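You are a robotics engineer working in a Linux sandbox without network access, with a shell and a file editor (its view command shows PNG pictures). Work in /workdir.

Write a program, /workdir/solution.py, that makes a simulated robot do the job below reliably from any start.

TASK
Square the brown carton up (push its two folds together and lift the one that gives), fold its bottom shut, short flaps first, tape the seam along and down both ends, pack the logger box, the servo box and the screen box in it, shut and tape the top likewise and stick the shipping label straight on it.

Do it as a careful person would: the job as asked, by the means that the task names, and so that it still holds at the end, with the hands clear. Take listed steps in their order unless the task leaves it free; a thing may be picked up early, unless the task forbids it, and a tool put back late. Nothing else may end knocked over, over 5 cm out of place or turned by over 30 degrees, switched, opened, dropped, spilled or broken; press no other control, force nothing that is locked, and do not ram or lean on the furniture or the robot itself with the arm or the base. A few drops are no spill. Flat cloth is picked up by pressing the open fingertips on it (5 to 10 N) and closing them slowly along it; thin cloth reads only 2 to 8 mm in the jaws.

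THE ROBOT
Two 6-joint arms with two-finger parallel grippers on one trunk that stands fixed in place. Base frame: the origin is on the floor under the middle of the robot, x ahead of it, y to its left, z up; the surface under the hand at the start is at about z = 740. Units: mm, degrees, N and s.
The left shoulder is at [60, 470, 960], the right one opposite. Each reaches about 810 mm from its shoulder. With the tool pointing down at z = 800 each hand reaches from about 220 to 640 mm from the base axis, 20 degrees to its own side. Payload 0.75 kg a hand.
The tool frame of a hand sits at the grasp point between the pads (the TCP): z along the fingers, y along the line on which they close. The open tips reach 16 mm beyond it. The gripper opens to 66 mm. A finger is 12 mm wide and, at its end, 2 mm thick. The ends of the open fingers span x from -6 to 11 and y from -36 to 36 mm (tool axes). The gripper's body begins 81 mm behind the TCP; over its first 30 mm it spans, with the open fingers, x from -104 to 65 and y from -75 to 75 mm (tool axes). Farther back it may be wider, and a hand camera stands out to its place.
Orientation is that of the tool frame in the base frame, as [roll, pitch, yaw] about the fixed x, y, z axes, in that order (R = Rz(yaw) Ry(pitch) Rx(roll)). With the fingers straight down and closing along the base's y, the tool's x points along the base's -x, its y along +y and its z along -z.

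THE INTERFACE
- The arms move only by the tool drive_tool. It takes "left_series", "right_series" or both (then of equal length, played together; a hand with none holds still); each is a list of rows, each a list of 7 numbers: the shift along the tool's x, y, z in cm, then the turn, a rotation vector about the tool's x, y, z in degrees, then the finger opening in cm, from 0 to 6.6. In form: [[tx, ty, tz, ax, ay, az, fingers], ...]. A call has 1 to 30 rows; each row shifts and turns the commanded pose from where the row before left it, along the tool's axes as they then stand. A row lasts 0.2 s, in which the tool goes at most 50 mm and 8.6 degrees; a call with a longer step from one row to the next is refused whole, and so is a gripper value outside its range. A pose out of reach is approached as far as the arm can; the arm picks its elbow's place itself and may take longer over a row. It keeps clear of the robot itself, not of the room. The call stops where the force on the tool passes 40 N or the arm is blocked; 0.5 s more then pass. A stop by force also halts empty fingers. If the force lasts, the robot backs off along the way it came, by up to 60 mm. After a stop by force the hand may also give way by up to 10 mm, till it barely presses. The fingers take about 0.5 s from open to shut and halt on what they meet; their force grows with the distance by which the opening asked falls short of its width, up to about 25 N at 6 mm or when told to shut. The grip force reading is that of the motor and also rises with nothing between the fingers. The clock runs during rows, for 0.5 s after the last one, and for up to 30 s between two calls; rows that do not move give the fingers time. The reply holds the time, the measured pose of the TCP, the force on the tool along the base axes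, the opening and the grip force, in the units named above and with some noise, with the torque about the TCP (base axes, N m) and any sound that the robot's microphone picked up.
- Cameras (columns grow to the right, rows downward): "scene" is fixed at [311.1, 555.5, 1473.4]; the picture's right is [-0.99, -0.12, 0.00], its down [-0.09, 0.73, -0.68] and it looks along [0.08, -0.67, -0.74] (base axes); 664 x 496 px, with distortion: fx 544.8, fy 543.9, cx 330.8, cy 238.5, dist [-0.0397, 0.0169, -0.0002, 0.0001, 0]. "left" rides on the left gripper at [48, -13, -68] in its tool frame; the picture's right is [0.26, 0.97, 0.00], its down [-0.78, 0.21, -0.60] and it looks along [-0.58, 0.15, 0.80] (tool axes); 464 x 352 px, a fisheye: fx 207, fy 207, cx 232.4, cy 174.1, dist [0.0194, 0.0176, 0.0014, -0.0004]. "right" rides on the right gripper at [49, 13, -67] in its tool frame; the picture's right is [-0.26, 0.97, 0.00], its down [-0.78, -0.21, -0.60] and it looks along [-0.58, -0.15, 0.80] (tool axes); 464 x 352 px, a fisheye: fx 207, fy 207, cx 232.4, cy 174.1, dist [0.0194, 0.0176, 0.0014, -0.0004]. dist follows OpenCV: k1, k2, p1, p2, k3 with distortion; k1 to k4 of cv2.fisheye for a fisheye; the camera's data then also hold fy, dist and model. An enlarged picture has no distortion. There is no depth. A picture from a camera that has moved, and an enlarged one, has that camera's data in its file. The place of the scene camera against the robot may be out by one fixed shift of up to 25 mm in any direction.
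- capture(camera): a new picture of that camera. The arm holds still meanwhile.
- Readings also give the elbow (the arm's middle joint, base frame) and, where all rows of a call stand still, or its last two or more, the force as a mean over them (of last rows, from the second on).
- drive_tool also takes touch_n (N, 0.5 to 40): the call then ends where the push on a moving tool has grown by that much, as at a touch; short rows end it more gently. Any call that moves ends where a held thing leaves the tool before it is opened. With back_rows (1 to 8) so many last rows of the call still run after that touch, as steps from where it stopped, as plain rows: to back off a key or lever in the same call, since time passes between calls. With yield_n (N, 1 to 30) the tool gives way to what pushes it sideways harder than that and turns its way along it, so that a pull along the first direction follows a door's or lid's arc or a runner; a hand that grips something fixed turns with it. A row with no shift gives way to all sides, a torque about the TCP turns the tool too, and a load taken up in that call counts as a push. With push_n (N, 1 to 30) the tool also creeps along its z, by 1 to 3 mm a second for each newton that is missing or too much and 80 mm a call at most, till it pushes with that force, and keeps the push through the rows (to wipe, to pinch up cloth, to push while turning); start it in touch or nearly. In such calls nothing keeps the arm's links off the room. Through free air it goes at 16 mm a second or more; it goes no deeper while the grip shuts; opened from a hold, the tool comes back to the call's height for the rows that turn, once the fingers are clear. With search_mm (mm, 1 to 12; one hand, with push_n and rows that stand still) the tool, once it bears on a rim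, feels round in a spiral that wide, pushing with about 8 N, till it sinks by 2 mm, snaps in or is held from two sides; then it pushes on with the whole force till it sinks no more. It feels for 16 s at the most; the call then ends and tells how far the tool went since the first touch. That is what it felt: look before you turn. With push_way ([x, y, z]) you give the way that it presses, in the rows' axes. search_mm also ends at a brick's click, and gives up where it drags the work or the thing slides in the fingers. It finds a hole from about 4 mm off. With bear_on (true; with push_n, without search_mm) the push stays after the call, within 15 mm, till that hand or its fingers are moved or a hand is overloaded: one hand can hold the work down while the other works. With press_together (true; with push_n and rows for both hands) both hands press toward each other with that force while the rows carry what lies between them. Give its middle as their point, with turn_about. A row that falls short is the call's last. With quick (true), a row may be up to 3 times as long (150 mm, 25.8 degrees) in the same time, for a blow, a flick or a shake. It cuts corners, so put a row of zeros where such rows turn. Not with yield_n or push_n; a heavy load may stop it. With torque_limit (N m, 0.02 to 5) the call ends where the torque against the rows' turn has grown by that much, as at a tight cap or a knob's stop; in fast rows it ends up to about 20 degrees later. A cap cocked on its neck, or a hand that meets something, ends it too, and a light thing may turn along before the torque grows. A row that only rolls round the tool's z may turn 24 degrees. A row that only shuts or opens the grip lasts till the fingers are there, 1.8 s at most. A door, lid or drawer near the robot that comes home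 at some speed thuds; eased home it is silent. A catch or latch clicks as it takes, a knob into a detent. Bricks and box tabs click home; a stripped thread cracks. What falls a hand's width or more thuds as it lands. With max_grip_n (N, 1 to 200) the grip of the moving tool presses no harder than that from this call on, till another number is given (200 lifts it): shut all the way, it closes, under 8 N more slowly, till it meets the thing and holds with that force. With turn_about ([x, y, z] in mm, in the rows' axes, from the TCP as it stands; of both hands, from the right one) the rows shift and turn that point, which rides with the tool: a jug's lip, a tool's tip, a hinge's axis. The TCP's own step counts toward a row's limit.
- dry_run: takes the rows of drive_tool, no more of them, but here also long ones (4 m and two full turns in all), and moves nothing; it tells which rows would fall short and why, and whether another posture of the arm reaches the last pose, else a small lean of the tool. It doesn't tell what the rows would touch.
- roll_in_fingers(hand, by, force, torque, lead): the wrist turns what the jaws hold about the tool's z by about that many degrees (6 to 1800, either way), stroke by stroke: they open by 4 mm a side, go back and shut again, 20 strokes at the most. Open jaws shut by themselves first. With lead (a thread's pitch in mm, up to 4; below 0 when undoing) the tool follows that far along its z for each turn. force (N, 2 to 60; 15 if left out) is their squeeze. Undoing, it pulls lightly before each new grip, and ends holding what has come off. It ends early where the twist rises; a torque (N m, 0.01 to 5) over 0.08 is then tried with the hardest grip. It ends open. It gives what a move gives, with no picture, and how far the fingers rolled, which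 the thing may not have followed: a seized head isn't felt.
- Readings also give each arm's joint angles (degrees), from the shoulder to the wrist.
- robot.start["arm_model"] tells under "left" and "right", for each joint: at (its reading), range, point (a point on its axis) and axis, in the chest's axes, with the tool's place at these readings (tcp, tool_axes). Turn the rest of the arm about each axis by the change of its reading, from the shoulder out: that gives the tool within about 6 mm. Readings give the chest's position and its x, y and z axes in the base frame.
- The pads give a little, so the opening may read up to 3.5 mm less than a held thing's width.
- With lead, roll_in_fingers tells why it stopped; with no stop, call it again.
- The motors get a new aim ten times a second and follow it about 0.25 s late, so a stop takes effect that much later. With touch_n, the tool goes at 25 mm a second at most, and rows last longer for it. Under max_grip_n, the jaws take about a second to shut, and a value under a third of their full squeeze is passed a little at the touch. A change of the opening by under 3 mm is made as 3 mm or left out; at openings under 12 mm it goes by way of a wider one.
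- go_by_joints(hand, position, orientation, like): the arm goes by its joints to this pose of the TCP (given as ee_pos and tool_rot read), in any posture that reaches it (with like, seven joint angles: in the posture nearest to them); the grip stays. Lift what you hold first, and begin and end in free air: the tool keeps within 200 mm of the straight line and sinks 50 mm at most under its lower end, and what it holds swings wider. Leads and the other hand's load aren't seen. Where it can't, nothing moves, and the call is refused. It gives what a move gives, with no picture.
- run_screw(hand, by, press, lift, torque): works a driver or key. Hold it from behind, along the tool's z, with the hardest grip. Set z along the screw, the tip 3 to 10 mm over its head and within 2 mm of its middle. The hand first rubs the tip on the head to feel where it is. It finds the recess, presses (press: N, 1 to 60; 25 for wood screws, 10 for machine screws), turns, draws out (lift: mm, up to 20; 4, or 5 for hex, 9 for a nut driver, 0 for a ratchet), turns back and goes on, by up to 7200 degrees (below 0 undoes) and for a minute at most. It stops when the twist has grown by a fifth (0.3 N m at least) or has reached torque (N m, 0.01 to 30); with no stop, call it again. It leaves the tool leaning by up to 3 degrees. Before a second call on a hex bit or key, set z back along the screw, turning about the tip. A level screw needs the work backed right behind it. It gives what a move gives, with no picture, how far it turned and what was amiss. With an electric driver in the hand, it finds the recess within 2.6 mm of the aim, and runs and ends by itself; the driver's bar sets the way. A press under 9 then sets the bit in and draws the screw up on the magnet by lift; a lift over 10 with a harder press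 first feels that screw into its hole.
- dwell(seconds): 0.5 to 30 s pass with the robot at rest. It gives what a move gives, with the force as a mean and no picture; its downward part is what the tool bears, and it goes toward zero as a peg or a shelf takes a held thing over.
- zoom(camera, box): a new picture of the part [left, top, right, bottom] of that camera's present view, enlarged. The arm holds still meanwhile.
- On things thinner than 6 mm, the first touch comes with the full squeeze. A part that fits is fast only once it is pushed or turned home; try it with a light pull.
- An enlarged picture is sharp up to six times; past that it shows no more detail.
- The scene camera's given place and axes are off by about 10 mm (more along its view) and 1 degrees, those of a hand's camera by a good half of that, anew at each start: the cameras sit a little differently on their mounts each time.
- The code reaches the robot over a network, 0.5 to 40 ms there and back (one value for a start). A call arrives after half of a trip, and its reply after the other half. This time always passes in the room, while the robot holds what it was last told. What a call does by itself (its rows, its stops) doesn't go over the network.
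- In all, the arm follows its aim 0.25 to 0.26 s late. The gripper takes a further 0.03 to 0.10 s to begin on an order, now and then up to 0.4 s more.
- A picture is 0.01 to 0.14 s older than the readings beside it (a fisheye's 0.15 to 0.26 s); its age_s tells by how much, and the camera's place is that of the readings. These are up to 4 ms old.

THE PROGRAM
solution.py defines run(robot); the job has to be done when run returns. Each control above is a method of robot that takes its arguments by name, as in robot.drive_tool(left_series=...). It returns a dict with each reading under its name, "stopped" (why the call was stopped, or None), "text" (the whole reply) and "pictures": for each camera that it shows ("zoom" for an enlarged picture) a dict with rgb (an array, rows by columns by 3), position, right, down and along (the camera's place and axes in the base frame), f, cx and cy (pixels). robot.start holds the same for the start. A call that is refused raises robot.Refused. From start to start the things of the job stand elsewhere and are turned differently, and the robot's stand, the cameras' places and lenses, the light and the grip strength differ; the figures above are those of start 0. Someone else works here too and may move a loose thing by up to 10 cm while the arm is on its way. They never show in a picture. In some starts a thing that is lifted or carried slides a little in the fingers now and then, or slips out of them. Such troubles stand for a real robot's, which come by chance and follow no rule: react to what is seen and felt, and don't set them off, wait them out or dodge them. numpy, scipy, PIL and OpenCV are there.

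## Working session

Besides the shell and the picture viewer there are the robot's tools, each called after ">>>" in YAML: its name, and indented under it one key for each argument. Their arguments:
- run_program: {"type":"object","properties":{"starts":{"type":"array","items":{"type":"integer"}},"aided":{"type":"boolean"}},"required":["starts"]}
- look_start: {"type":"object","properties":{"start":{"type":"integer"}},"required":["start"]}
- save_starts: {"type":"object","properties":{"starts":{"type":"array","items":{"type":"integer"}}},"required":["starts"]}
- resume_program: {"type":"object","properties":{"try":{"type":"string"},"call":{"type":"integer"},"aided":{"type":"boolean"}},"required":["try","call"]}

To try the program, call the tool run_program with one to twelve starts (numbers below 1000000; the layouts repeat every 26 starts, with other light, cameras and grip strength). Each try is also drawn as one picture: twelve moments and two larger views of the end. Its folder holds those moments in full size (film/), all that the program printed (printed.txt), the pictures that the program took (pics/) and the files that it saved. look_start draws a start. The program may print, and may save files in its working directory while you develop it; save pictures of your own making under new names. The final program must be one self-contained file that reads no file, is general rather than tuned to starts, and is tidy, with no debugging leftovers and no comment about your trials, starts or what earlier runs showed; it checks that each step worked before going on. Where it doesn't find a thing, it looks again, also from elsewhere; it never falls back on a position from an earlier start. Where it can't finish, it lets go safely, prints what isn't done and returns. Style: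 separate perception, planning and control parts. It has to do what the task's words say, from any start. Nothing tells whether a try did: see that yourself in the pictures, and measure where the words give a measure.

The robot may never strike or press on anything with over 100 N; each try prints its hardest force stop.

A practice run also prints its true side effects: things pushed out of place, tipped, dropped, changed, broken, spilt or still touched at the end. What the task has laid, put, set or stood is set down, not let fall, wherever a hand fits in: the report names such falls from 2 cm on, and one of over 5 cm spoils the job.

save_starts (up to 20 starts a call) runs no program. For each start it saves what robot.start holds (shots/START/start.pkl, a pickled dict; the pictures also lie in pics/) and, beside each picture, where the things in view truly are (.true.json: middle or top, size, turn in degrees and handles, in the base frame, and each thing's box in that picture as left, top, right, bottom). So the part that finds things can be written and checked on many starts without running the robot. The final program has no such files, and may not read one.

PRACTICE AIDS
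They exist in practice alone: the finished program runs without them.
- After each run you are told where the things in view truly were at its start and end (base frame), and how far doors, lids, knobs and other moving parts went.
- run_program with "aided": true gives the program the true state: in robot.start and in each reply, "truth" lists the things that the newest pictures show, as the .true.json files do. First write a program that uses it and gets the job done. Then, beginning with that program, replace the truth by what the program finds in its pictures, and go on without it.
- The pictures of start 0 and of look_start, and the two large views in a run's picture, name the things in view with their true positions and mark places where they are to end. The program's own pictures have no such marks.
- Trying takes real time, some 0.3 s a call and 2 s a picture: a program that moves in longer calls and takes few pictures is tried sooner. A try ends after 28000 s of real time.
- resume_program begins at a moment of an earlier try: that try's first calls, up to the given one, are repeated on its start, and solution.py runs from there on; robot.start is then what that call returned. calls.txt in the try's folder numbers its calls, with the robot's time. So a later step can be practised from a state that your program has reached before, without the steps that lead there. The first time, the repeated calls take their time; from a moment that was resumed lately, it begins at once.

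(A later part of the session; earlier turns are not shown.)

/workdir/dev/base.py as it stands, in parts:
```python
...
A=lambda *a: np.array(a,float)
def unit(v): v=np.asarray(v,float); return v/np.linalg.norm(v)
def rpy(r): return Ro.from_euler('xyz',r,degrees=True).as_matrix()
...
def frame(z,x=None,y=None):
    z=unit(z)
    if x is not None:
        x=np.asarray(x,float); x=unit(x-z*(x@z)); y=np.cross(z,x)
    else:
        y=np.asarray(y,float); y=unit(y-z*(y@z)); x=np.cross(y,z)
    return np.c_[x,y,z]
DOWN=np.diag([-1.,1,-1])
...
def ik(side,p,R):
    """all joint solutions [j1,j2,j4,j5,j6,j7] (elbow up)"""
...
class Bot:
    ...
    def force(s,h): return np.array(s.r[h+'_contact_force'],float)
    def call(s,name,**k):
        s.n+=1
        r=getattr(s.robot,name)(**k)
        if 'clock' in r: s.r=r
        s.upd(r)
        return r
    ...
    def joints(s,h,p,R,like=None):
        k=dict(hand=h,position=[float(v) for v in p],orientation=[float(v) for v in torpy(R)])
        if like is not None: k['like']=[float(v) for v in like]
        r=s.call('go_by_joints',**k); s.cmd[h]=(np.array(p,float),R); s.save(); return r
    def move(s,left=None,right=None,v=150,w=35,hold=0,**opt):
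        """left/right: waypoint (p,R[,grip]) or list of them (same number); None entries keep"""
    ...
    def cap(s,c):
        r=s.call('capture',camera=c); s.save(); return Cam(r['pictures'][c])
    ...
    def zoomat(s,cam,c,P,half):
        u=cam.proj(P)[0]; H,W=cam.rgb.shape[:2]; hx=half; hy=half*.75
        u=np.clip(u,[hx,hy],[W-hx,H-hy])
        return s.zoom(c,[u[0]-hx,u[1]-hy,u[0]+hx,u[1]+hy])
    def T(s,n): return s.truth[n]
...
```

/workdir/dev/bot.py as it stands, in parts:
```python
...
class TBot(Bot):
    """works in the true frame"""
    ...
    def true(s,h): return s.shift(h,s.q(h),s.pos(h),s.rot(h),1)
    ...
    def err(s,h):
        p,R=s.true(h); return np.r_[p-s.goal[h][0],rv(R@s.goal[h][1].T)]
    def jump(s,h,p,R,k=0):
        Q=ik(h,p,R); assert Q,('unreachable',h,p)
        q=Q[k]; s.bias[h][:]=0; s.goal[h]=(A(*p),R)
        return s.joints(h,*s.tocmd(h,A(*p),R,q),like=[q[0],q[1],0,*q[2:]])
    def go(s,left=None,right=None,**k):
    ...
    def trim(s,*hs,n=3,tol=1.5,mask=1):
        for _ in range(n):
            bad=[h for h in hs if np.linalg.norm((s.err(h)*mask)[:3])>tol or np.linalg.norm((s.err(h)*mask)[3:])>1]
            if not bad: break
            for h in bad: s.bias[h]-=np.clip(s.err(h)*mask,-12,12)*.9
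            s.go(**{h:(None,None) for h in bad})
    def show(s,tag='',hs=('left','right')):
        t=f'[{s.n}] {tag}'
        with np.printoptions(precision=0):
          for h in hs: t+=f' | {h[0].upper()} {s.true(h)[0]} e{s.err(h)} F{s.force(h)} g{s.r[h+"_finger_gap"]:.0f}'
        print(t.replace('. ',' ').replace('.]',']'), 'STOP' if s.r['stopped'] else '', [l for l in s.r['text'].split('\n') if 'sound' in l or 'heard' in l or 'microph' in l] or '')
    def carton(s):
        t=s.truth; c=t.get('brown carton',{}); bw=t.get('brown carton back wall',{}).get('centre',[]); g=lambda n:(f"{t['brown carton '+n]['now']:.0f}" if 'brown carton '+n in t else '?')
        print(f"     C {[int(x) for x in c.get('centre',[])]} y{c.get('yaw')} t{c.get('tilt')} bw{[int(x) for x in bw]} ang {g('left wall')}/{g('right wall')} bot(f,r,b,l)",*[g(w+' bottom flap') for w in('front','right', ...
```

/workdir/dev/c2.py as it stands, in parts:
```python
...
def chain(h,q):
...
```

```bash
cd /workdir; cat > solution.py <<'E'
import sys; sys.path.insert(0,'/workdir/dev')
from bot import *
def run(robot):
    b=TBot(robot); Z=A(0,0,1)
    tip=lambda p,R:(p-R[:,2]*16,R)
    def now(): return b.T('brown carton left wall')['now']
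    tl=tr=47
    for hz in (7.5,9.5,6,11):
        b.cap('scene')
        bw=b.T('brown carton back wall'); a=A(*bw['pivot'])-A(*b.T('brown carton left wall')['centre']); u=unit(a*A(1,1,0)); v=np.cross(Z,u); c=A(*bw['centre'][:2],740)-150*u
        P=lambda a,z,w=0: c+u*a+v*w+Z*z
        RL=frame(u*np.sin(np.radians(tl))-Z*np.cos(np.radians(tl)),x=-v); RR=frame(-u*np.sin(np.radians(tr))-Z*np.cos(np.radians(tr)),x=-v)
        if b.n<3: b.jump('left',*tip(P(-130,100),RL)); b.jump('right',*tip(P(280,100),RR))
        b.go(left=(*tip(P(-122,12),RL),0),right=(*tip(P(275,16),RR),0)); b.trim('left','right')
        b.go(left=tip(P(-116,3),RL),right=tip(P(266,hz),RR),v=40); b.trim('left','right',mask=A(0,0,1,0,0,0),tol=.6,n=5)
        out=[]
        for d in range(2,-60,-4):
            for h in('left','right'): b.bias[h][:3]-=.5*(b.err(h)[2]*Z+(b.err(h)[:3]@v)*v)
            b.go(right=tip(P(260+d,hz),RR),left=tip(P(-110-d*1.6,2),RL),v=30); f=b.force('right'); g=b.force('left')
            pv=A(*b.T('brown carton back wall')['pivot']); tp=b.true('right')[0]+RR[:,2]*16
            out.append(f"{f@u:.0f}/{g@u:.0f},z{tp[2]-pv[2]:.1f},u{(tp-pv)@u:.0f}:{now()}")
            if b.r['stopped'] or np.linalg.norm(f)>33 or np.linalg.norm(g)>34 or now()>5: break
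        sc=b.cap('scene'); b.zoomat(sc,'scene',P(260,9),55); cam=b.cap('right'); b.zoomat(cam,'right',P(260,9),45); b.cap('scene')
        for k in range(8):
            b.go(right=(b.goal['right'][0]+Z*3-u*(1.5 if b.force('right')@u<33 else 0),None),v=30); f=b.force('right')
            out.append(f"^{f@u:.0f},{b.T('brown carton back wall')['pivot'][2]:.0f}:{now()}")
            if b.r['stopped']: break
        print(hz,*out)
        if now()>5: break
        b.go(right=(b.goal['right'][0]-Z*12+u*12,None),v=30); b.go(right=tip(P(290,16),RR),left=tip(P(-130,12),RL),v=30)
E
```

```text
(no output)
```

>>> run_program:
  starts: [0]
  aided: true

```text
start 0: the program ran to its end; ended at 36 s after 50 calls; force stops 0; side effects: parcel is still touched; parcel right is still touched; parcel back is still touched; picture: runs/011_start0/film.png
truly, at the start (base frame, mm): brown carton middle [324.0, -44.0, 742.0], turned -94.0 degrees; logger box middle [542.0, 143.0, 760.0], turned -27.0 degrees; brown carton inside top [284.0, -41.0, 818.0], turned -94.0 degrees; servo box middle [605.0, -196.0, 757.0], turned 141.0 degrees; screen box middle [520.0, -31.0, 755.0], turned 75.0 degrees; shipping label middle [539.0, -321.0, 815.0], turned -87.0 degrees; brown carton back top flap middle [396.0, -200.0, 751.0], turned to 0.0 degrees (shut 90.0, open 0.0); brown carton back wall middle [312.0, -194.0, 751.0], turned to 178.0 degrees (shut 90.0, open 0.0); brown carton back bottom flap middle [229.0, -187.0, 751.0], turned to 0.0 degrees (shut 90.0, open 0.0); brown carton front top flap middle [407.0, -51.0, 742.0], turned to 0.0 degrees (shut 90.0, open 0.0); label feeder middle [565.0, -320.0, 777.0], turned -87.0 degrees; brown carton left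 top flap middle [406.0, -15.0, 748.0], turned to 0.0 degrees (shut 90.0, open 0.0); brown carton left wall middle [327.0, -9.0, 748.0], turned to 2.0 degrees (shut 90.0, open 0.0); brown carton front bottom flap middle [240.0, -38.0, 742.0], turned to 0.0 degrees (shut 90.0, open 0.0); brown carton left bottom flap middle [247.0, -3.0, 748.0], turned to 0.0 degrees (shut 90.0, open 0.0); red tape gun middle [458.0, -501.0, 769.0], turned 3.0 degrees
truly, at the end (base frame, mm): logger box middle [542.0, 143.0, 760.0], turned -27.0 degrees; brown carton inside top [299.0, -44.0, 819.0], turned -96.0 degrees; servo box middle [605.0, -196.0, 757.0], turned 141.0 degrees; screen box middle [520.0, -31.0, 755.0], turned 75.0 degrees; shipping label middle [539.0, -321.0, 815.0], turned -87.0 degrees; brown carton left wall middle [343.0, -12.0, 758.0], turned to 9.1 degrees (shut 90.0, open 0.0); brown carton right wall middle [320.0, -231.0, 753.0], turned to 9.1 degrees (shut 90.0, open 0.0); brown carton left top flap middle [422.0, -20.0, 758.0], turned to 0.0 degrees (shut 90.0, open 0.0); brown carton back wall middle [324.0, -195.0, 769.0], turned to 170.9 degrees (shut 90.0, open 0.0); brown carton left bottom flap middle [263.0, -4.0, 758.0], turned to 0.0 degrees (shut 90.0, open 0.0); brown carton right bottom flap middle [240.0, -223.0, 753.0], turned to -0.0 degrees (shut 90.0, open 0.0); brown carton front top flap middle [422.0, -56.0, 742.0], turned to 0.1 degrees (shut 90.0, open 0.0); brown carton back top flap middle [407.0, -204.0, 769.0], turned to 0.0 degrees (shut 90.0, open 0.0); brown carton back bottom flap middle [240.0, -187.0, 769.0], turned to 0.0 degrees (shut 90.0, open 0.0); brown carton front bottom flap middle [256.0, -39.0, 742.0],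 turned to 0.0 degrees (shut 90.0, open 0.0); red tape gun middle [458.0, -501.0, 769.0], turned 3.0 degrees
truly, parts that move: brown carton back top flap turns from 90 (shut) to 0 (open) degrees: 0 at the start, 0 to 0 on the way, 0 at the end; brown carton back wall turns from 90 (shut) to 0 (open) degrees: 178 at the start, 170.9 to 178 on the way, 170.9 at the end; brown carton back bottom flap turns from 90 (shut) to 0 (open) degrees: 0 at the start, 0 to 0 on the way, 0 at the end; brown carton front top flap turns from 90 (shut) to 0 (open) degrees: 0 at the start, 0 to 0.1 on the way, 0.1 at the end; brown carton left top flap turns from 90 (shut) to 0 (open) degrees: 0 at the start, 0 to 0 on the way, 0 at the end; brown carton left wall turns from 90 (shut) to 0 (open) degrees: 2 at the start, 2 to 9.1 on the way, 9.1 at the end; brown carton front bottom flap turns from 90 (shut) to 0 (open) degrees: 0 at the start, 0 to 0 on the way, 0 at the end; brown carton left bottom flap turns from 90 (shut) to 0 (open) degrees: 0 at the start, 0 to 0 on the way, 0 at the end
STOP stopped in row 1 (left hand): the arm was blocked (hand on something outside); the commanded pose is now the measured one
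7.5 1/-5,z-2.0,u3:2.0 7/-10,z-2.8,u1:2.0 12/-16,z-3.3,u1:2.0 14/-18,z-6.2,u-0:2.0 18/-21,z-5.9,u0:2.0 23/-22,z-5.9,u-0:2.0 29/-24,z-6.1,u0:2.0 33/-26,z-5.8,u0:2.0 ^1,753:2.0
9.5 3/-5,z0.6,u1:2.0 2/-6,z0.6,u2:2.0 7/-12,z-0.1,u1:2.0 11/-16,z0.1,u1:2.0 18/-21,z-0.3,u1:2.0 22/-28,z-0.2,u1:2.0 ^19,748:2.0 ^21,749:2.3 ^23,752:3.3 ^23,754:4.4 ^26,757:5.4 ^26,761:6.8 ^28,763:7.8 ^28,767:9.1
```

```bash
cd /workdir
cat > solution.py <<'E'
import sys; sys.path.insert(0,'/workdir/dev')
from bot import *
def run(robot):
    b=TBot(robot); Z=A(0,0,1)
    tip=lambda p,R:(p-R[:,2]*16,R)
    b.cap('scene'); b.carton()
    bw=b.T('brown carton back wall'); a=A(*bw['pivot'])-A(*b.T('brown carton left wall')['centre']); u=unit(a*A(1,1,0)); v=np.cross(Z,u); c=A(*bw['pivot'][:2],740)-(110+150*np.cos(np.radians(9.1)))*u
    P=lambda a,z,w=0: c+u*a+v*w+Z*z
    RL=b.goal['left'][1]; RR=b.goal['right'][1]
    def arc(a): return P(110+150*np.cos(np.radians(a)),3.5+150*np.sin(np.radians(a)))
    b.bias['left'][:]=0; b.bias['right'][:]=A(0,0,6,0,0,0)
    b.go(left=tip(P(-107,0),RL),right=tip(arc(12)-u*5,RR),v=40); b.show(); b.carton()
    for a in (20,30,45,60,75,90):
        b.go(right=tip(arc(a),RR),v=60); b.show(a); b.carton()
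    b.cap('scene')
    for a in (85,75,60,45,30):
        b.go(right=tip(arc(a)+u*10,RR),v=60); b.carton()
    b.call('dwell',seconds=10); b.carton(); b.cap('scene')
E
```

```text
(no output)
```

>>> resume_program:
  try: "011_start0"
  call: 50
  aided: true

```text
start 0: the program ran to its end; ended at 62 s after 16 calls; force stops 0; side effects: none; picture: runs/012_start0/film.png
truly, at the start (base frame, mm): brown carton middle [324.0, -44.0, 742.0], turned -94.0 degrees; logger box middle [542.0, 143.0, 760.0], turned -27.0 degrees; brown carton inside top [284.0, -41.0, 818.0], turned -94.0 degrees; servo box middle [605.0, -196.0, 757.0], turned 141.0 degrees; screen box middle [520.0, -31.0, 755.0], turned 75.0 degrees; shipping label middle [539.0, -321.0, 815.0], turned -87.0 degrees; brown carton back top flap middle [396.0, -200.0, 751.0], turned to 0.0 degrees (shut 90.0, open 0.0); brown carton back wall middle [312.0, -194.0, 751.0], turned to 178.0 degrees (shut 90.0, open 0.0); brown carton back bottom flap middle [229.0, -187.0, 751.0], turned to 0.0 degrees (shut 90.0, open 0.0); brown carton front top flap middle [407.0, -51.0, 742.0], turned to 0.0 degrees (shut 90.0, open 0.0); label feeder middle [565.0, -320.0, 777.0], turned -87.0 degrees; brown carton left top flap middle [406.0, -15.0, 748.0], turned to 0.0 degrees (shut 90.0, open 0.0); brown carton left wall middle [327.0, -9.0, 748.0], turned to 2.0 degrees (shut 90.0, open 0.0); brown carton front bottom flap middle [240.0, -38.0, 742.0], turned to 0.0 degrees (shut 90.0, open 0.0); brown carton left bottom flap middle [247.0, -3.0, 748.0], turned to 0.0 degrees (shut 90.0, open 0.0); red tape gun middle [458.0, -501.0, 769.0], turned 3.0 degrees
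truly, at the end (base frame, mm): brown carton middle [344.0, -35.0, 742.0], turned -100.0 degrees; logger box middle [542.0, 143.0, 760.0], turned -27.0 degrees; brown carton inside top [305.0, -29.0, 818.0], turned -100.0 degrees; servo box middle [605.0, -196.0, 757.0], turned 141.0 degrees; screen box middle [520.0, -31.0, 755.0], turned 75.0 degrees; shipping label middle [539.0, -321.0, 815.0], turned -87.0 degrees; brown carton left wall middle [350.0, -1.0, 748.0], turned to 2.0 degrees (shut 90.0, open 0.0); brown carton left top flap middle [428.0, -15.0, 748.0], turned to 0.0 degrees (shut 90.0, open 0.0); brown carton right wall middle [312.0, -218.0, 744.0], turned to 2.0 degrees (shut 90.0, open 0.0); brown carton left bottom flap middle [271.0, 13.0, 748.0], turned to 0.0 degrees (shut 90.0, open 0.0); brown carton back wall middle [318.0, -183.0, 751.0], turned to 178.0 degrees (shut 90.0, open 0.0); brown carton front top flap middle [426.0, -50.0, 742.0], turned to 0.1 degrees (shut 90.0, open 0.0); brown carton right bottom flap middle [233.0, -204.0, 744.0], turned to -0.0 degrees (shut 90.0, open 0.0); brown carton back top flap middle [400.0, -198.0, 751.0], turned to 0.1 degrees (shut 90.0, open 0.0); brown carton front bottom flap middle [261.0, -21.0, 742.0], turned to 0.0 degrees (shut 90.0, open 0.0); brown carton back bottom flap middle [235.0, -169.0, 751.0], turned to 0.1 degrees (shut 90.0, open 0.0)
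truly, parts that move: brown carton back top flap turns from 90 (shut) to 0 (open) degrees: 0 at the start, 0 to 0.1 on the way, 0.1 at the end; brown carton back wall turns from 90 (shut) to 0 (open) degrees: 178 at the start, 170.9 to 178 on the way, 178 at the end; brown carton back bottom flap turns from 90 (shut) to 0 (open) degrees: 0 at the start, 0 to 0.1 on the way, 0.1 at the end; brown carton front top flap turns from 90 (shut) to 0 (open) degrees: 0 at the start, 0 to 0.1 on the way, 0.1 at the end; brown carton left top flap turns from 90 (shut) to 0 (open) degrees: 0 at the start, 0 to 0 on the way, 0 at the end; brown carton left wall turns from 90 (shut) to 0 (open) degrees: 2 at the start, 2 to 9.1 on the way, 2 at the end; brown carton front bottom flap turns from 90 (shut) to 0 (open) degrees: 0 at the start, 0 to 0 on the way, 0 at the end; brown carton left bottom flap turns from 90 (shut) to 0 (open) degrees: 0 at the start, 0 to 0 on the way, 0 at the end
resumed; match 0.07 call 50
     C [339, -48, 742] y-96.0 t0 bw[324, -195, 769] ang 9/9 bot(f,r,b,l) 0 -0 0 0  top 0 ? 0 0
[52]  | L [376  95 752] e[24 25  1  0  0  4] F[-13  -2  11] g0 | R [ 306 -310  787] e[-6  1  1 -0  1 -0] F[-3  0 -7] g0  
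     C [339, -48, 742] y-96.0 t0 bw[318, -183, 751] ang 2/9 bot(f,r,b,l) 0 -0 0 0  top 0 ? 0 0
[53] 20 | L [376  95 751] e[24 25  1  0  0  3] F[-13  -0  11] g0 | R [ 308 -310  806] e[-3 -0  1 -0  1 -0] F[ 1  0 -8] g0  
     C [339, -48, 742] y-96.0 t0 bw[318, -183, 751] ang 2/9 bot(f,r,b,l) 0 -0 0 0  top 0 ? 0 0
[54] 30 | L [376  95 751] e[24 25  1  0  0  3] F[-12  -1  11] g0 | R [ 308 -301  831] e[-5 -3  1 -0  1 -0] F[-1 -0 -9] g0  
     C [339, -48, 742] y-96.0 t0 bw[318, -183, 751] ang 2/9 bot(f,r,b,l) 0 -0 0 0  top 0 ? 0 0
[55] 45 | L [376  95 751] e[25 25  1  0  0  3] F[-12  -1  11] g0 | R [ 310 -278  860] e[-6 -4 -0  0  1  0] F[-1 -2 -8] g0  
     C [339, -48, 742] y-96.0 t0 bw[318, -183, 751] ang 2/9 bot(f,r,b,l) 0 -0 0 0  top 0 ? 0 0
[56] 60 | L [376  95 751] e[25 26  0  0  0  3] F[-12  -1  11] g0 | R [ 313 -247  884] e[-5 -3  0 -0  1  0] F[ 0 -1 -8] g0  
     C [339, -48, 742] y-96.0 t0 bw[318, -183, 751] ang 2/9 bot(f,r,b,l) 0 -0 0 0  top 0 ? 0 0
[57] 75 | L [377  95 751] e[25 26  0  0  0  3] F[-11  -2  10] g0 | R [ 317 -212  898] e[-5 -4 -1 -0  1 -0] F[-2 -2 -6] g0  
     C [339, -48, 742] y-96.0 t0 bw[318, -183, 751] ang 2/9 bot(f,r,b,l) 0 -0 0 0  top 0 ? 0 0
[58] 90 | L [377  95 751] e[25 26  0  0  0  3] F[-10  -1  11] g0 | R [ 323 -173  908] e[-4 -4  4 -0  0  0] F[-7 -6  2] g0  
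     C [339, -48, 742] y-96.0 t0 bw[318, -183, 751] ang 2/9 bot(f,r,b,l) 0 -0 0 0  top 0 ? 0 0
     C [344, -35, 742] y-100.0 t0 bw[318, -183, 751] ang 2/9 bot(f,r,b,l) 0 -0 0 0  top 0 ? 0 0
     C [344, -35, 742] y-100.0 t0 bw[318, -183, 751] ang 2/9 bot(f,r,b,l) 0 -0 0 0  top 0 ? 0 0
     C [344, -35, 742] y-100.0 t0 bw[318, -183, 751] ang 2/9 bot(f,r,b,l) 0 -0 0 0  top 0 ? 0 0
     C [344, -35, 742] y-100.0 t0 bw[318, -183, 751] ang 2/9 bot(f,r,b,l) 0 -0 0 0  top 0 ? 0 0
     C [344, -35, 742] y-100.0 t0 bw[318, -183, 751] ang 2/9 bot(f,r,b,l) 0 -0 0 0  top 0 ? 0 0
     C [344, -35, 742] y-100.0 t0 bw[318, -183, 751] ang 2/9 bot(f,r,b,l) 0 -0 0 0  top 0 ? 0 0
```

```bash
cd /workdir; cat > solution.py <<'E'
import sys; sys.path.insert(0,'/workdir/dev')
from bot import *
def run(robot):
    b=Bot(robot); rng=np.random.default_rng(1); data=[]
    b.joints('left',A(300,300,1050),DOWN); b.joints('right',A(300,-300,1050),DOWN)
    def okq(h,p,R):
        q=ik(h,p,R)
        if not q: return False
        q=q[0]; return not(abs(q[3])>100 or abs(q[5])>150 or q[4]>115 or q[4]<20 or q[2]<25 or q[1]>60)
    for it in range(150):
        W={}
        for h,s in(('left',1),('right',-1)):
            p0,R0=b.cmd[h]
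            while 1:
                k=rng.choice([3,10,40,100]); p=p0+rng.normal(size=3)*k; R=Ro.from_rotvec(rng.normal(size=3)*k/250).as_matrix()@R0
                if 260<p[0]<520 and 130<p[1]*s<400 and 900<p[2]<1080 and R[2,2]<-.5 and okq(h,p,R) and okq(h,(p+p0)/2,R): break
            W[h]=(p,R)
        r=b.move(**W,v=rng.choice([40,120]))
        if r['stopped']: break
        data.append(dict(cmd=dict(b.cmd),r={k:v for k,v in b.r.items() if k not in('text','truth')}))
    pickle.dump(data,open('ident.pkl','wb'))
E
```

```text
(no output)
```

>>> run_program:
  starts: [0,15]

```text
start 0: the program ran to its end; ended at 178 s after 152 calls; force stops 0; side effects: none; picture: runs/013_start0/film.png
truly, at the start (base frame, mm): brown carton middle [324.0, -44.0, 742.0], turned -94.0 degrees; logger box middle [542.0, 143.0, 760.0], turned -27.0 degrees; brown carton inside top [284.0, -41.0, 818.0], turned -94.0 degrees; servo box middle [605.0, -196.0, 757.0], turned 141.0 degrees; screen box middle [520.0, -31.0, 755.0], turned 75.0 degrees; shipping label middle [539.0, -321.0, 815.0], turned -87.0 degrees; brown carton back top flap middle [396.0, -200.0, 751.0], turned to 0.0 degrees (shut 90.0, open 0.0); brown carton back wall middle [312.0, -194.0, 751.0], turned to 178.0 degrees (shut 90.0, open 0.0); brown carton back bottom flap middle [229.0, -187.0, 751.0], turned to 0.0 degrees (shut 90.0, open 0.0); brown carton front top flap middle [407.0, -51.0, 742.0], turned to 0.0 degrees (shut 90.0, open 0.0); label feeder middle [565.0, -320.0, 777.0], turned -87.0 degrees; brown carton left top flap middle [406.0, -15.0, 748.0], turned to 0.0 degrees (shut 90.0, open 0.0); brown carton left wall middle [327.0, -9.0, 748.0], turned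 to 2.0 degrees (shut 90.0, open 0.0); brown carton front bottom flap middle [240.0, -38.0, 742.0], turned to 0.0 degrees (shut 90.0, open 0.0); brown carton left bottom flap middle [247.0, -3.0, 748.0], turned to 0.0 degrees (shut 90.0, open 0.0); red tape gun middle [458.0, -501.0, 769.0], turned 3.0 degrees
truly, at the end (base frame, mm): brown carton middle [324.0, -44.0, 742.0], turned -94.0 degrees; logger box middle [542.0, 143.0, 760.0], turned -27.0 degrees; brown carton inside top [284.0, -41.0, 818.0], turned -94.0 degrees; servo box middle [605.0, -196.0, 757.0], turned 141.0 degrees; screen box middle [520.0, -31.0, 755.0], turned 75.0 degrees; shipping label middle [539.0, -321.0, 815.0], turned -87.0 degrees; brown carton left wall middle [327.0, -9.0, 748.0], turned to 2.0 degrees (shut 90.0, open 0.0); brown carton left top flap middle [406.0, -15.0, 748.0], turned to 0.0 degrees (shut 90.0, open 0.0); brown carton back wall middle [312.0, -194.0, 751.0], turned to 178.0 degrees (shut 90.0, open 0.0); brown carton left bottom flap middle [247.0, -3.0, 748.0], turned to 0.0 degrees (shut 90.0, open 0.0); brown carton right bottom flap middle [230.0, -223.0, 744.0], turned to -0.0 degrees (shut 90.0, open 0.0); brown carton back top flap middle [396.0, -200.0, 751.0], turned to 0.0 degrees (shut 90.0, open 0.0); brown carton back bottom flap middle [229.0, -187.0, 751.0], turned to 0.0 degrees (shut 90.0, open 0.0); brown carton front top flap middle [407.0, -51.0, 742.0], turned to 0.0 degrees (shut 90.0, open 0.0); brown carton front bottom flap middle [240.0, -38.0, 742.0], turned to 0.0 degrees (shut 90.0, open 0.0); red tape gun middle [458.0, -501.0, 769.0], turned 3.0 degrees
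truly, parts that move: brown carton back top flap turns from 90 (shut) to 0 (open) degrees: 0 at the start, 0 to 0 on the way, 0 at the end; brown carton back wall turns from 90 (shut) to 0 (open) degrees: 178 at the start, 178 to 178 on the way, 178 at the end; brown carton back bottom flap turns from 90 (shut) to 0 (open) degrees: 0 at the start, 0 to 0 on the way, 0 at the end; brown carton front top flap turns from 90 (shut) to 0 (open) degrees: 0 at the start, 0 to 0 on the way, 0 at the end; brown carton left top flap turns from 90 (shut) to 0 (open) degrees: 0 at the start, 0 to 0 on the way, 0 at the end; brown carton left wall turns from 90 (shut) to 0 (open) degrees: 2 at the start, 2 to 2 on the way, 2 at the end; brown carton front bottom flap turns from 90 (shut) to 0 (open) degrees: 0 at the start, 0 to 0 on the way, 0 at the end; brown carton left bottom flap turns from 90 (shut) to 0 (open) degrees: 0 at the start, 0 to 0 on the way, 0 at the end

start 15: the program ran to its end; ended at 178 s after 152 calls; force stops 0; side effects: none; picture: runs/013_start15/film.png
truly, at the start (base frame, mm): brown carton middle [415.0, -55.0, 742.0], turned -90.0 degrees; logger box middle [383.0, 202.0, 760.0], turned 121.0 degrees; brown carton inside top [375.0, -55.0, 818.0], turned -90.0 degrees; servo box middle [609.0, 54.0, 757.0], turned 152.0 degrees; screen box middle [606.0, -82.0, 755.0], turned 96.0 degrees; shipping label middle [630.0, -280.0, 815.0], turned -90.0 degrees; brown carton back wall middle [415.0, -205.0, 751.0], turned to 178.0 degrees (shut 90.0, open 0.0); brown carton back top flap middle [499.0, -205.0, 751.0], turned to 0.0 degrees (shut 90.0, open 0.0); brown carton back bottom flap middle [331.0, -205.0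, 751.0], turned to 0.0 degrees (shut 90.0, open 0.0); red tape gun middle [449.0, -446.0, 769.0], turned 10.0 degrees; label feeder middle [656.0, -280.0, 777.0], turned -90.0 degrees; brown carton left bottom flap middle [335.0, -20.0, 748.0], turned to 0.0 degrees (shut 90.0, open 0.0); brown carton left wall middle [415.0, -20.0, 748.0], turned to 2.0 degrees (shut 90.0, open 0.0); brown carton front top flap middle [499.0, -55.0, 742.0], turned to 0.0 degrees (shut 90.0, open 0.0); brown carton front bottom flap middle [331.0, -55.0, 742.0], turned to 0.0 degrees (shut 90.0, open 0.0); brown carton left top flap middle [495.0, -20.0, 748.0], turned to 0.0 degrees (shut 90.0, open 0.0)
truly, at the end (base frame, mm): brown carton middle [415.0, -55.0, 742.0], turned -90.0 degrees; logger box middle [383.0, 202.0, 760.0], turned 121.0 degrees; brown carton inside top [375.0, -55.0, 818.0], turned -90.0 degrees; servo box middle [609.0, 54.0, 757.0], turned 152.0 degrees; screen box middle [606.0, -82.0, 755.0], turned 96.0 degrees; shipping label middle [630.0, -280.0, 815.0], turned -90.0 degrees; brown carton left bottom flap middle [335.0, -20.0, 748.0], turned to 0.0 degrees (shut 90.0, open 0.0); brown carton back bottom flap middle [331.0, -205.0, 751.0], turned to 0.0 degrees (shut 90.0, open 0.0); brown carton left wall middle [415.0, -20.0, 748.0], turned to 2.0 degrees (shut 90.0, open 0.0); brown carton back wall middle [415.0, -205.0, 751.0], turned to 178.0 degrees (shut 90.0, open 0.0); red tape gun middle [449.0, -446.0, 769.0], turned 10.0 degrees; brown carton front bottom flap middle [331.0, -55.0, 742.0], turned to 0.0 degrees (shut 90.0, open 0.0); brown carton left top flap middle [495.0, -20.0, 748.0], turned to 0.0 degrees (shut 90.0, open 0.0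); brown carton back top flap middle [499.0, -205.0, 751.0], turned to 0.0 degrees (shut 90.0, open 0.0); brown carton front top flap middle [499.0, -55.0, 742.0], turned to 0.0 degrees (shut 90.0, open 0.0)
truly, parts that move: brown carton back wall turns from 90 (shut) to 0 (open) degrees: 178 at the start, 178 to 178 on the way, 178 at the end; brown carton back top flap turns from 90 (shut) to 0 (open) degrees: 0 at the start, 0 to 0 on the way, 0 at the end; brown carton back bottom flap turns from 90 (shut) to 0 (open) degrees: 0 at the start, 0 to 0 on the way, 0 at the end; brown carton left bottom flap turns from 90 (shut) to 0 (open) degrees: 0 at the start, 0 to 0 on the way, 0 at the end; brown carton left wall turns from 90 (shut) to 0 (open) degrees: 2 at the start, 2 to 2 on the way, 2 at the end; brown carton front top flap turns from 90 (shut) to 0 (open) degrees: 0 at the start, 0 to 0 on the way, 0 at the end; brown carton front bottom flap turns from 90 (shut) to 0 (open) degrees: 0 at the start, 0 to 0 on the way, 0 at the end; brown carton left top flap turns from 90 (shut) to 0 (open) degrees: 0 at the start, 0 to 0 on the way, 0 at the end
```

```bash
cd /workdir/dev; cat > id.py <<'E'
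from c2 import *
from bot import fk
np.set_printoptions(precision=3)
for st in (0,15):
  D=pickle.load(open(f'../runs/013_start{st}/ident.pkl','rb'))
  for h in('left','right'):
    E=[];G=[];T=[];Q=[];QC=[]
    for d in D:
        r=d['r']; q=ik(h,A(*r[h+'_ee_pos']),rpy(r[h+'_tool_rot']))[0]; qc=ik(h,*d['cmd'][h])[0]
        pts,ax,P,tau=chain(h,q); F=A(*r[h+'_contact_force']); M=A(*r[h+'_moment'])
        t=np.cross(ax,(P-pts)/1000)@F+ax@M
        E.append(q-qc);G.append(tau);T.append(t);Q.append(q);QC.append(qc)
    E,G,T,Q,QC=map(np.array,(E,G,T,Q,QC)); dQ=np.diff(QC,axis=0,prepend=QC[:1])
    for j in range(6):
        X=np.c_[T[:,j],G[:,j],np.ones(len(E))]; c=np.linalg.lstsq(X,E[:,j],rcond=None)[0]; 
        m=np.abs(dQ[:,j])>2; sg=np.sign(dQ[m,j]); Y=np.c_[-sg,-sg*np.abs(G[m,j]),G[m,j],np.ones(m.sum())]; c2=np.linalg.lstsq(Y,E[m,j],rcond=None)[0]
        print(st,h[0],j,'e=[tau,G,1]',c,'res',(X@c-E[:,j]).std().round(3),'sd',E[:,j].std().round(2),'| [fr,fr*G,G,1]',c2,'res',(Y@c2-E[m,j]).std().round(3),'Gmean',G[:,j].mean().round(1))
E
python3 id.py
```

```text
0 l 0 e=[tau,G,1] [ 0.019  0.    -0.096] res 0.168 sd 0.17 | [fr,fr*G,G,1] [ 0.129  0.     0.    -0.093] res 0.132 Gmean 0.0
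0 l 1 e=[tau,G,1] [0.253 0.153 0.068] res 0.59 sd 0.67 | [fr,fr*G,G,1] [0.129 0.099 0.172 0.098] res 0.172 Gmean 5.8
0 l 2 e=[tau,G,1] [ 0.17   0.362 -0.961] res 0.257 sd 0.52 | [fr,fr*G,G,1] [ 0.762 -0.061  0.379 -0.984] res 0.237 Gmean 3.6
0 l 3 e=[tau,G,1] [0.083 0.535 0.097] res 0.24 sd 0.27 | [fr,fr*G,G,1] [0.165 0.166 0.49  0.133] res 0.203 Gmean -0.3
0 l 4 e=[tau,G,1] [-0.045  0.09  -0.035] res 0.315 sd 0.33 | [fr,fr*G,G,1] [ 0.183  0.671 -0.054 -0.054] res 0.171 Gmean -0.1
0 l 5 e=[tau,G,1] [ 0.124  0.    -0.175] res 0.314 sd 0.31 | [fr,fr*G,G,1] [ 0.234 -0.     0.    -0.178] res 0.273 Gmean -0.0
0 r 0 e=[tau,G,1] [-0.013  0.    -0.086] res 0.224 sd 0.22 | [fr,fr*G,G,1] [ 0.119  0.     0.    -0.147] res 0.214 Gmean 0.0
0 r 1 e=[tau,G,1] [0.127 0.105 0.315] res 0.677 sd 0.72 | [fr,fr*G,G,1] [0.15  0.1   0.13  0.178] res 0.184 Gmean 6.1
0 r 2 e=[tau,G,1] [0.171 0.033 0.337] res 0.281 sd 0.58 | [fr,fr*G,G,1] [ 0.716 -0.034 -0.01   0.509] res 0.284 Gmean 3.6
0 r 3 e=[tau,G,1] [0.152 0.318 0.144] res 0.265 sd 0.28 | [fr,fr*G,G,1] [0.193 0.128 0.295 0.135] res 0.218 Gmean 0.2
0 r 4 e=[tau,G,1] [-0.077  0.628 -0.042] res 0.26 sd 0.33 | [fr,fr*G,G,1] [ 0.364 -0.414  0.543 -0.002] res 0.204 Gmean -0.2
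0 r 5 e=[tau,G,1] [-0.481  0.    -0.273] res 0.311 sd 0.31 | [fr,fr*G,G,1] [ 0.089 -0.     0.    -0.282] res 0.312 Gmean -0.0
15 l 0 e=[tau,G,1] [ 0.021  0.    -0.096] res 0.147 sd 0.15 | [fr,fr*G,G,1] [ 0.085  0.     0.    -0.091] res 0.117 Gmean 0.0
15 l 1 e=[tau,G,1] [0.327 0.159 0.022] res 0.596 sd 0.7 | [fr,fr*G,G,1] [0.378 0.063 0.178 0.061] res 0.16 Gmean 5.8
15 l 2 e=[tau,G,1] [ 0.153  0.316 -0.766] res 0.227 sd 0.47 | [fr,fr*G,G,1] [-0.045  0.145  0.328 -0.799] res 0.232 Gmean 3.6
15 l 3 e=[tau,G,1] [0.075 0.536 0.106] res 0.251 sd 0.28 | [fr,fr*G,G,1] [0.095 0.393 0.451 0.115] res 0.208 Gmean -0.3
15 l 4 e=[tau,G,1] [-0.037  0.097 -0.06 ] res 0.31 sd 0.32 | [fr,fr*G,G,1] [ 0.33   0.083  0.056 -0.093] res 0.179 Gmean -0.1
15 l 5 e=[tau,G,1] [ 0.37   0.    -0.142] res 0.307 sd 0.31 | [fr,fr*G,G,1] [ 0.221 -0.     0.    -0.164] res 0.242 Gmean 0.0
15 r 0 e=[tau,G,1] [-0.006  0.    -0.08 ] res 0.198 sd 0.2 | [fr,fr*G,G,1] [ 0.15   0.     0.    -0.154] res 0.18 Gmean 0.0
15 r 1 e=[tau,G,1] [0.353 0.083 0.348] res 0.631 sd 0.71 | [fr,fr*G,G,1] [0.213 0.095 0.101 0.369] res 0.134 Gmean 6.1
15 r 2 e=[tau,G,1] [ 0.153 -0.009  0.5  ] res 0.198 sd 0.43 | [fr,fr*G,G,1] [ 0.607 -0.036 -0.015  0.524] res 0.188 Gmean 3.6
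15 r 3 e=[tau,G,1] [0.159 0.474 0.112] res 0.262 sd 0.28 | [fr,fr*G,G,1] [0.177 0.215 0.335 0.138] res 0.214 Gmean 0.2
15 r 4 e=[tau,G,1] [-0.073  0.614 -0.044] res 0.264 sd 0.32 | [fr,fr*G,G,1] [ 0.277  0.093  0.535 -0.028] res 0.149 Gmean -0.2
15 r 5 e=[tau,G,1] [ 0.428  0.    -0.243] res 0.32 sd 0.32 | [fr,fr*G,G,1] [ 0.234 -0.    -0.    -0.272] res 0.306 Gmean -0.0
```

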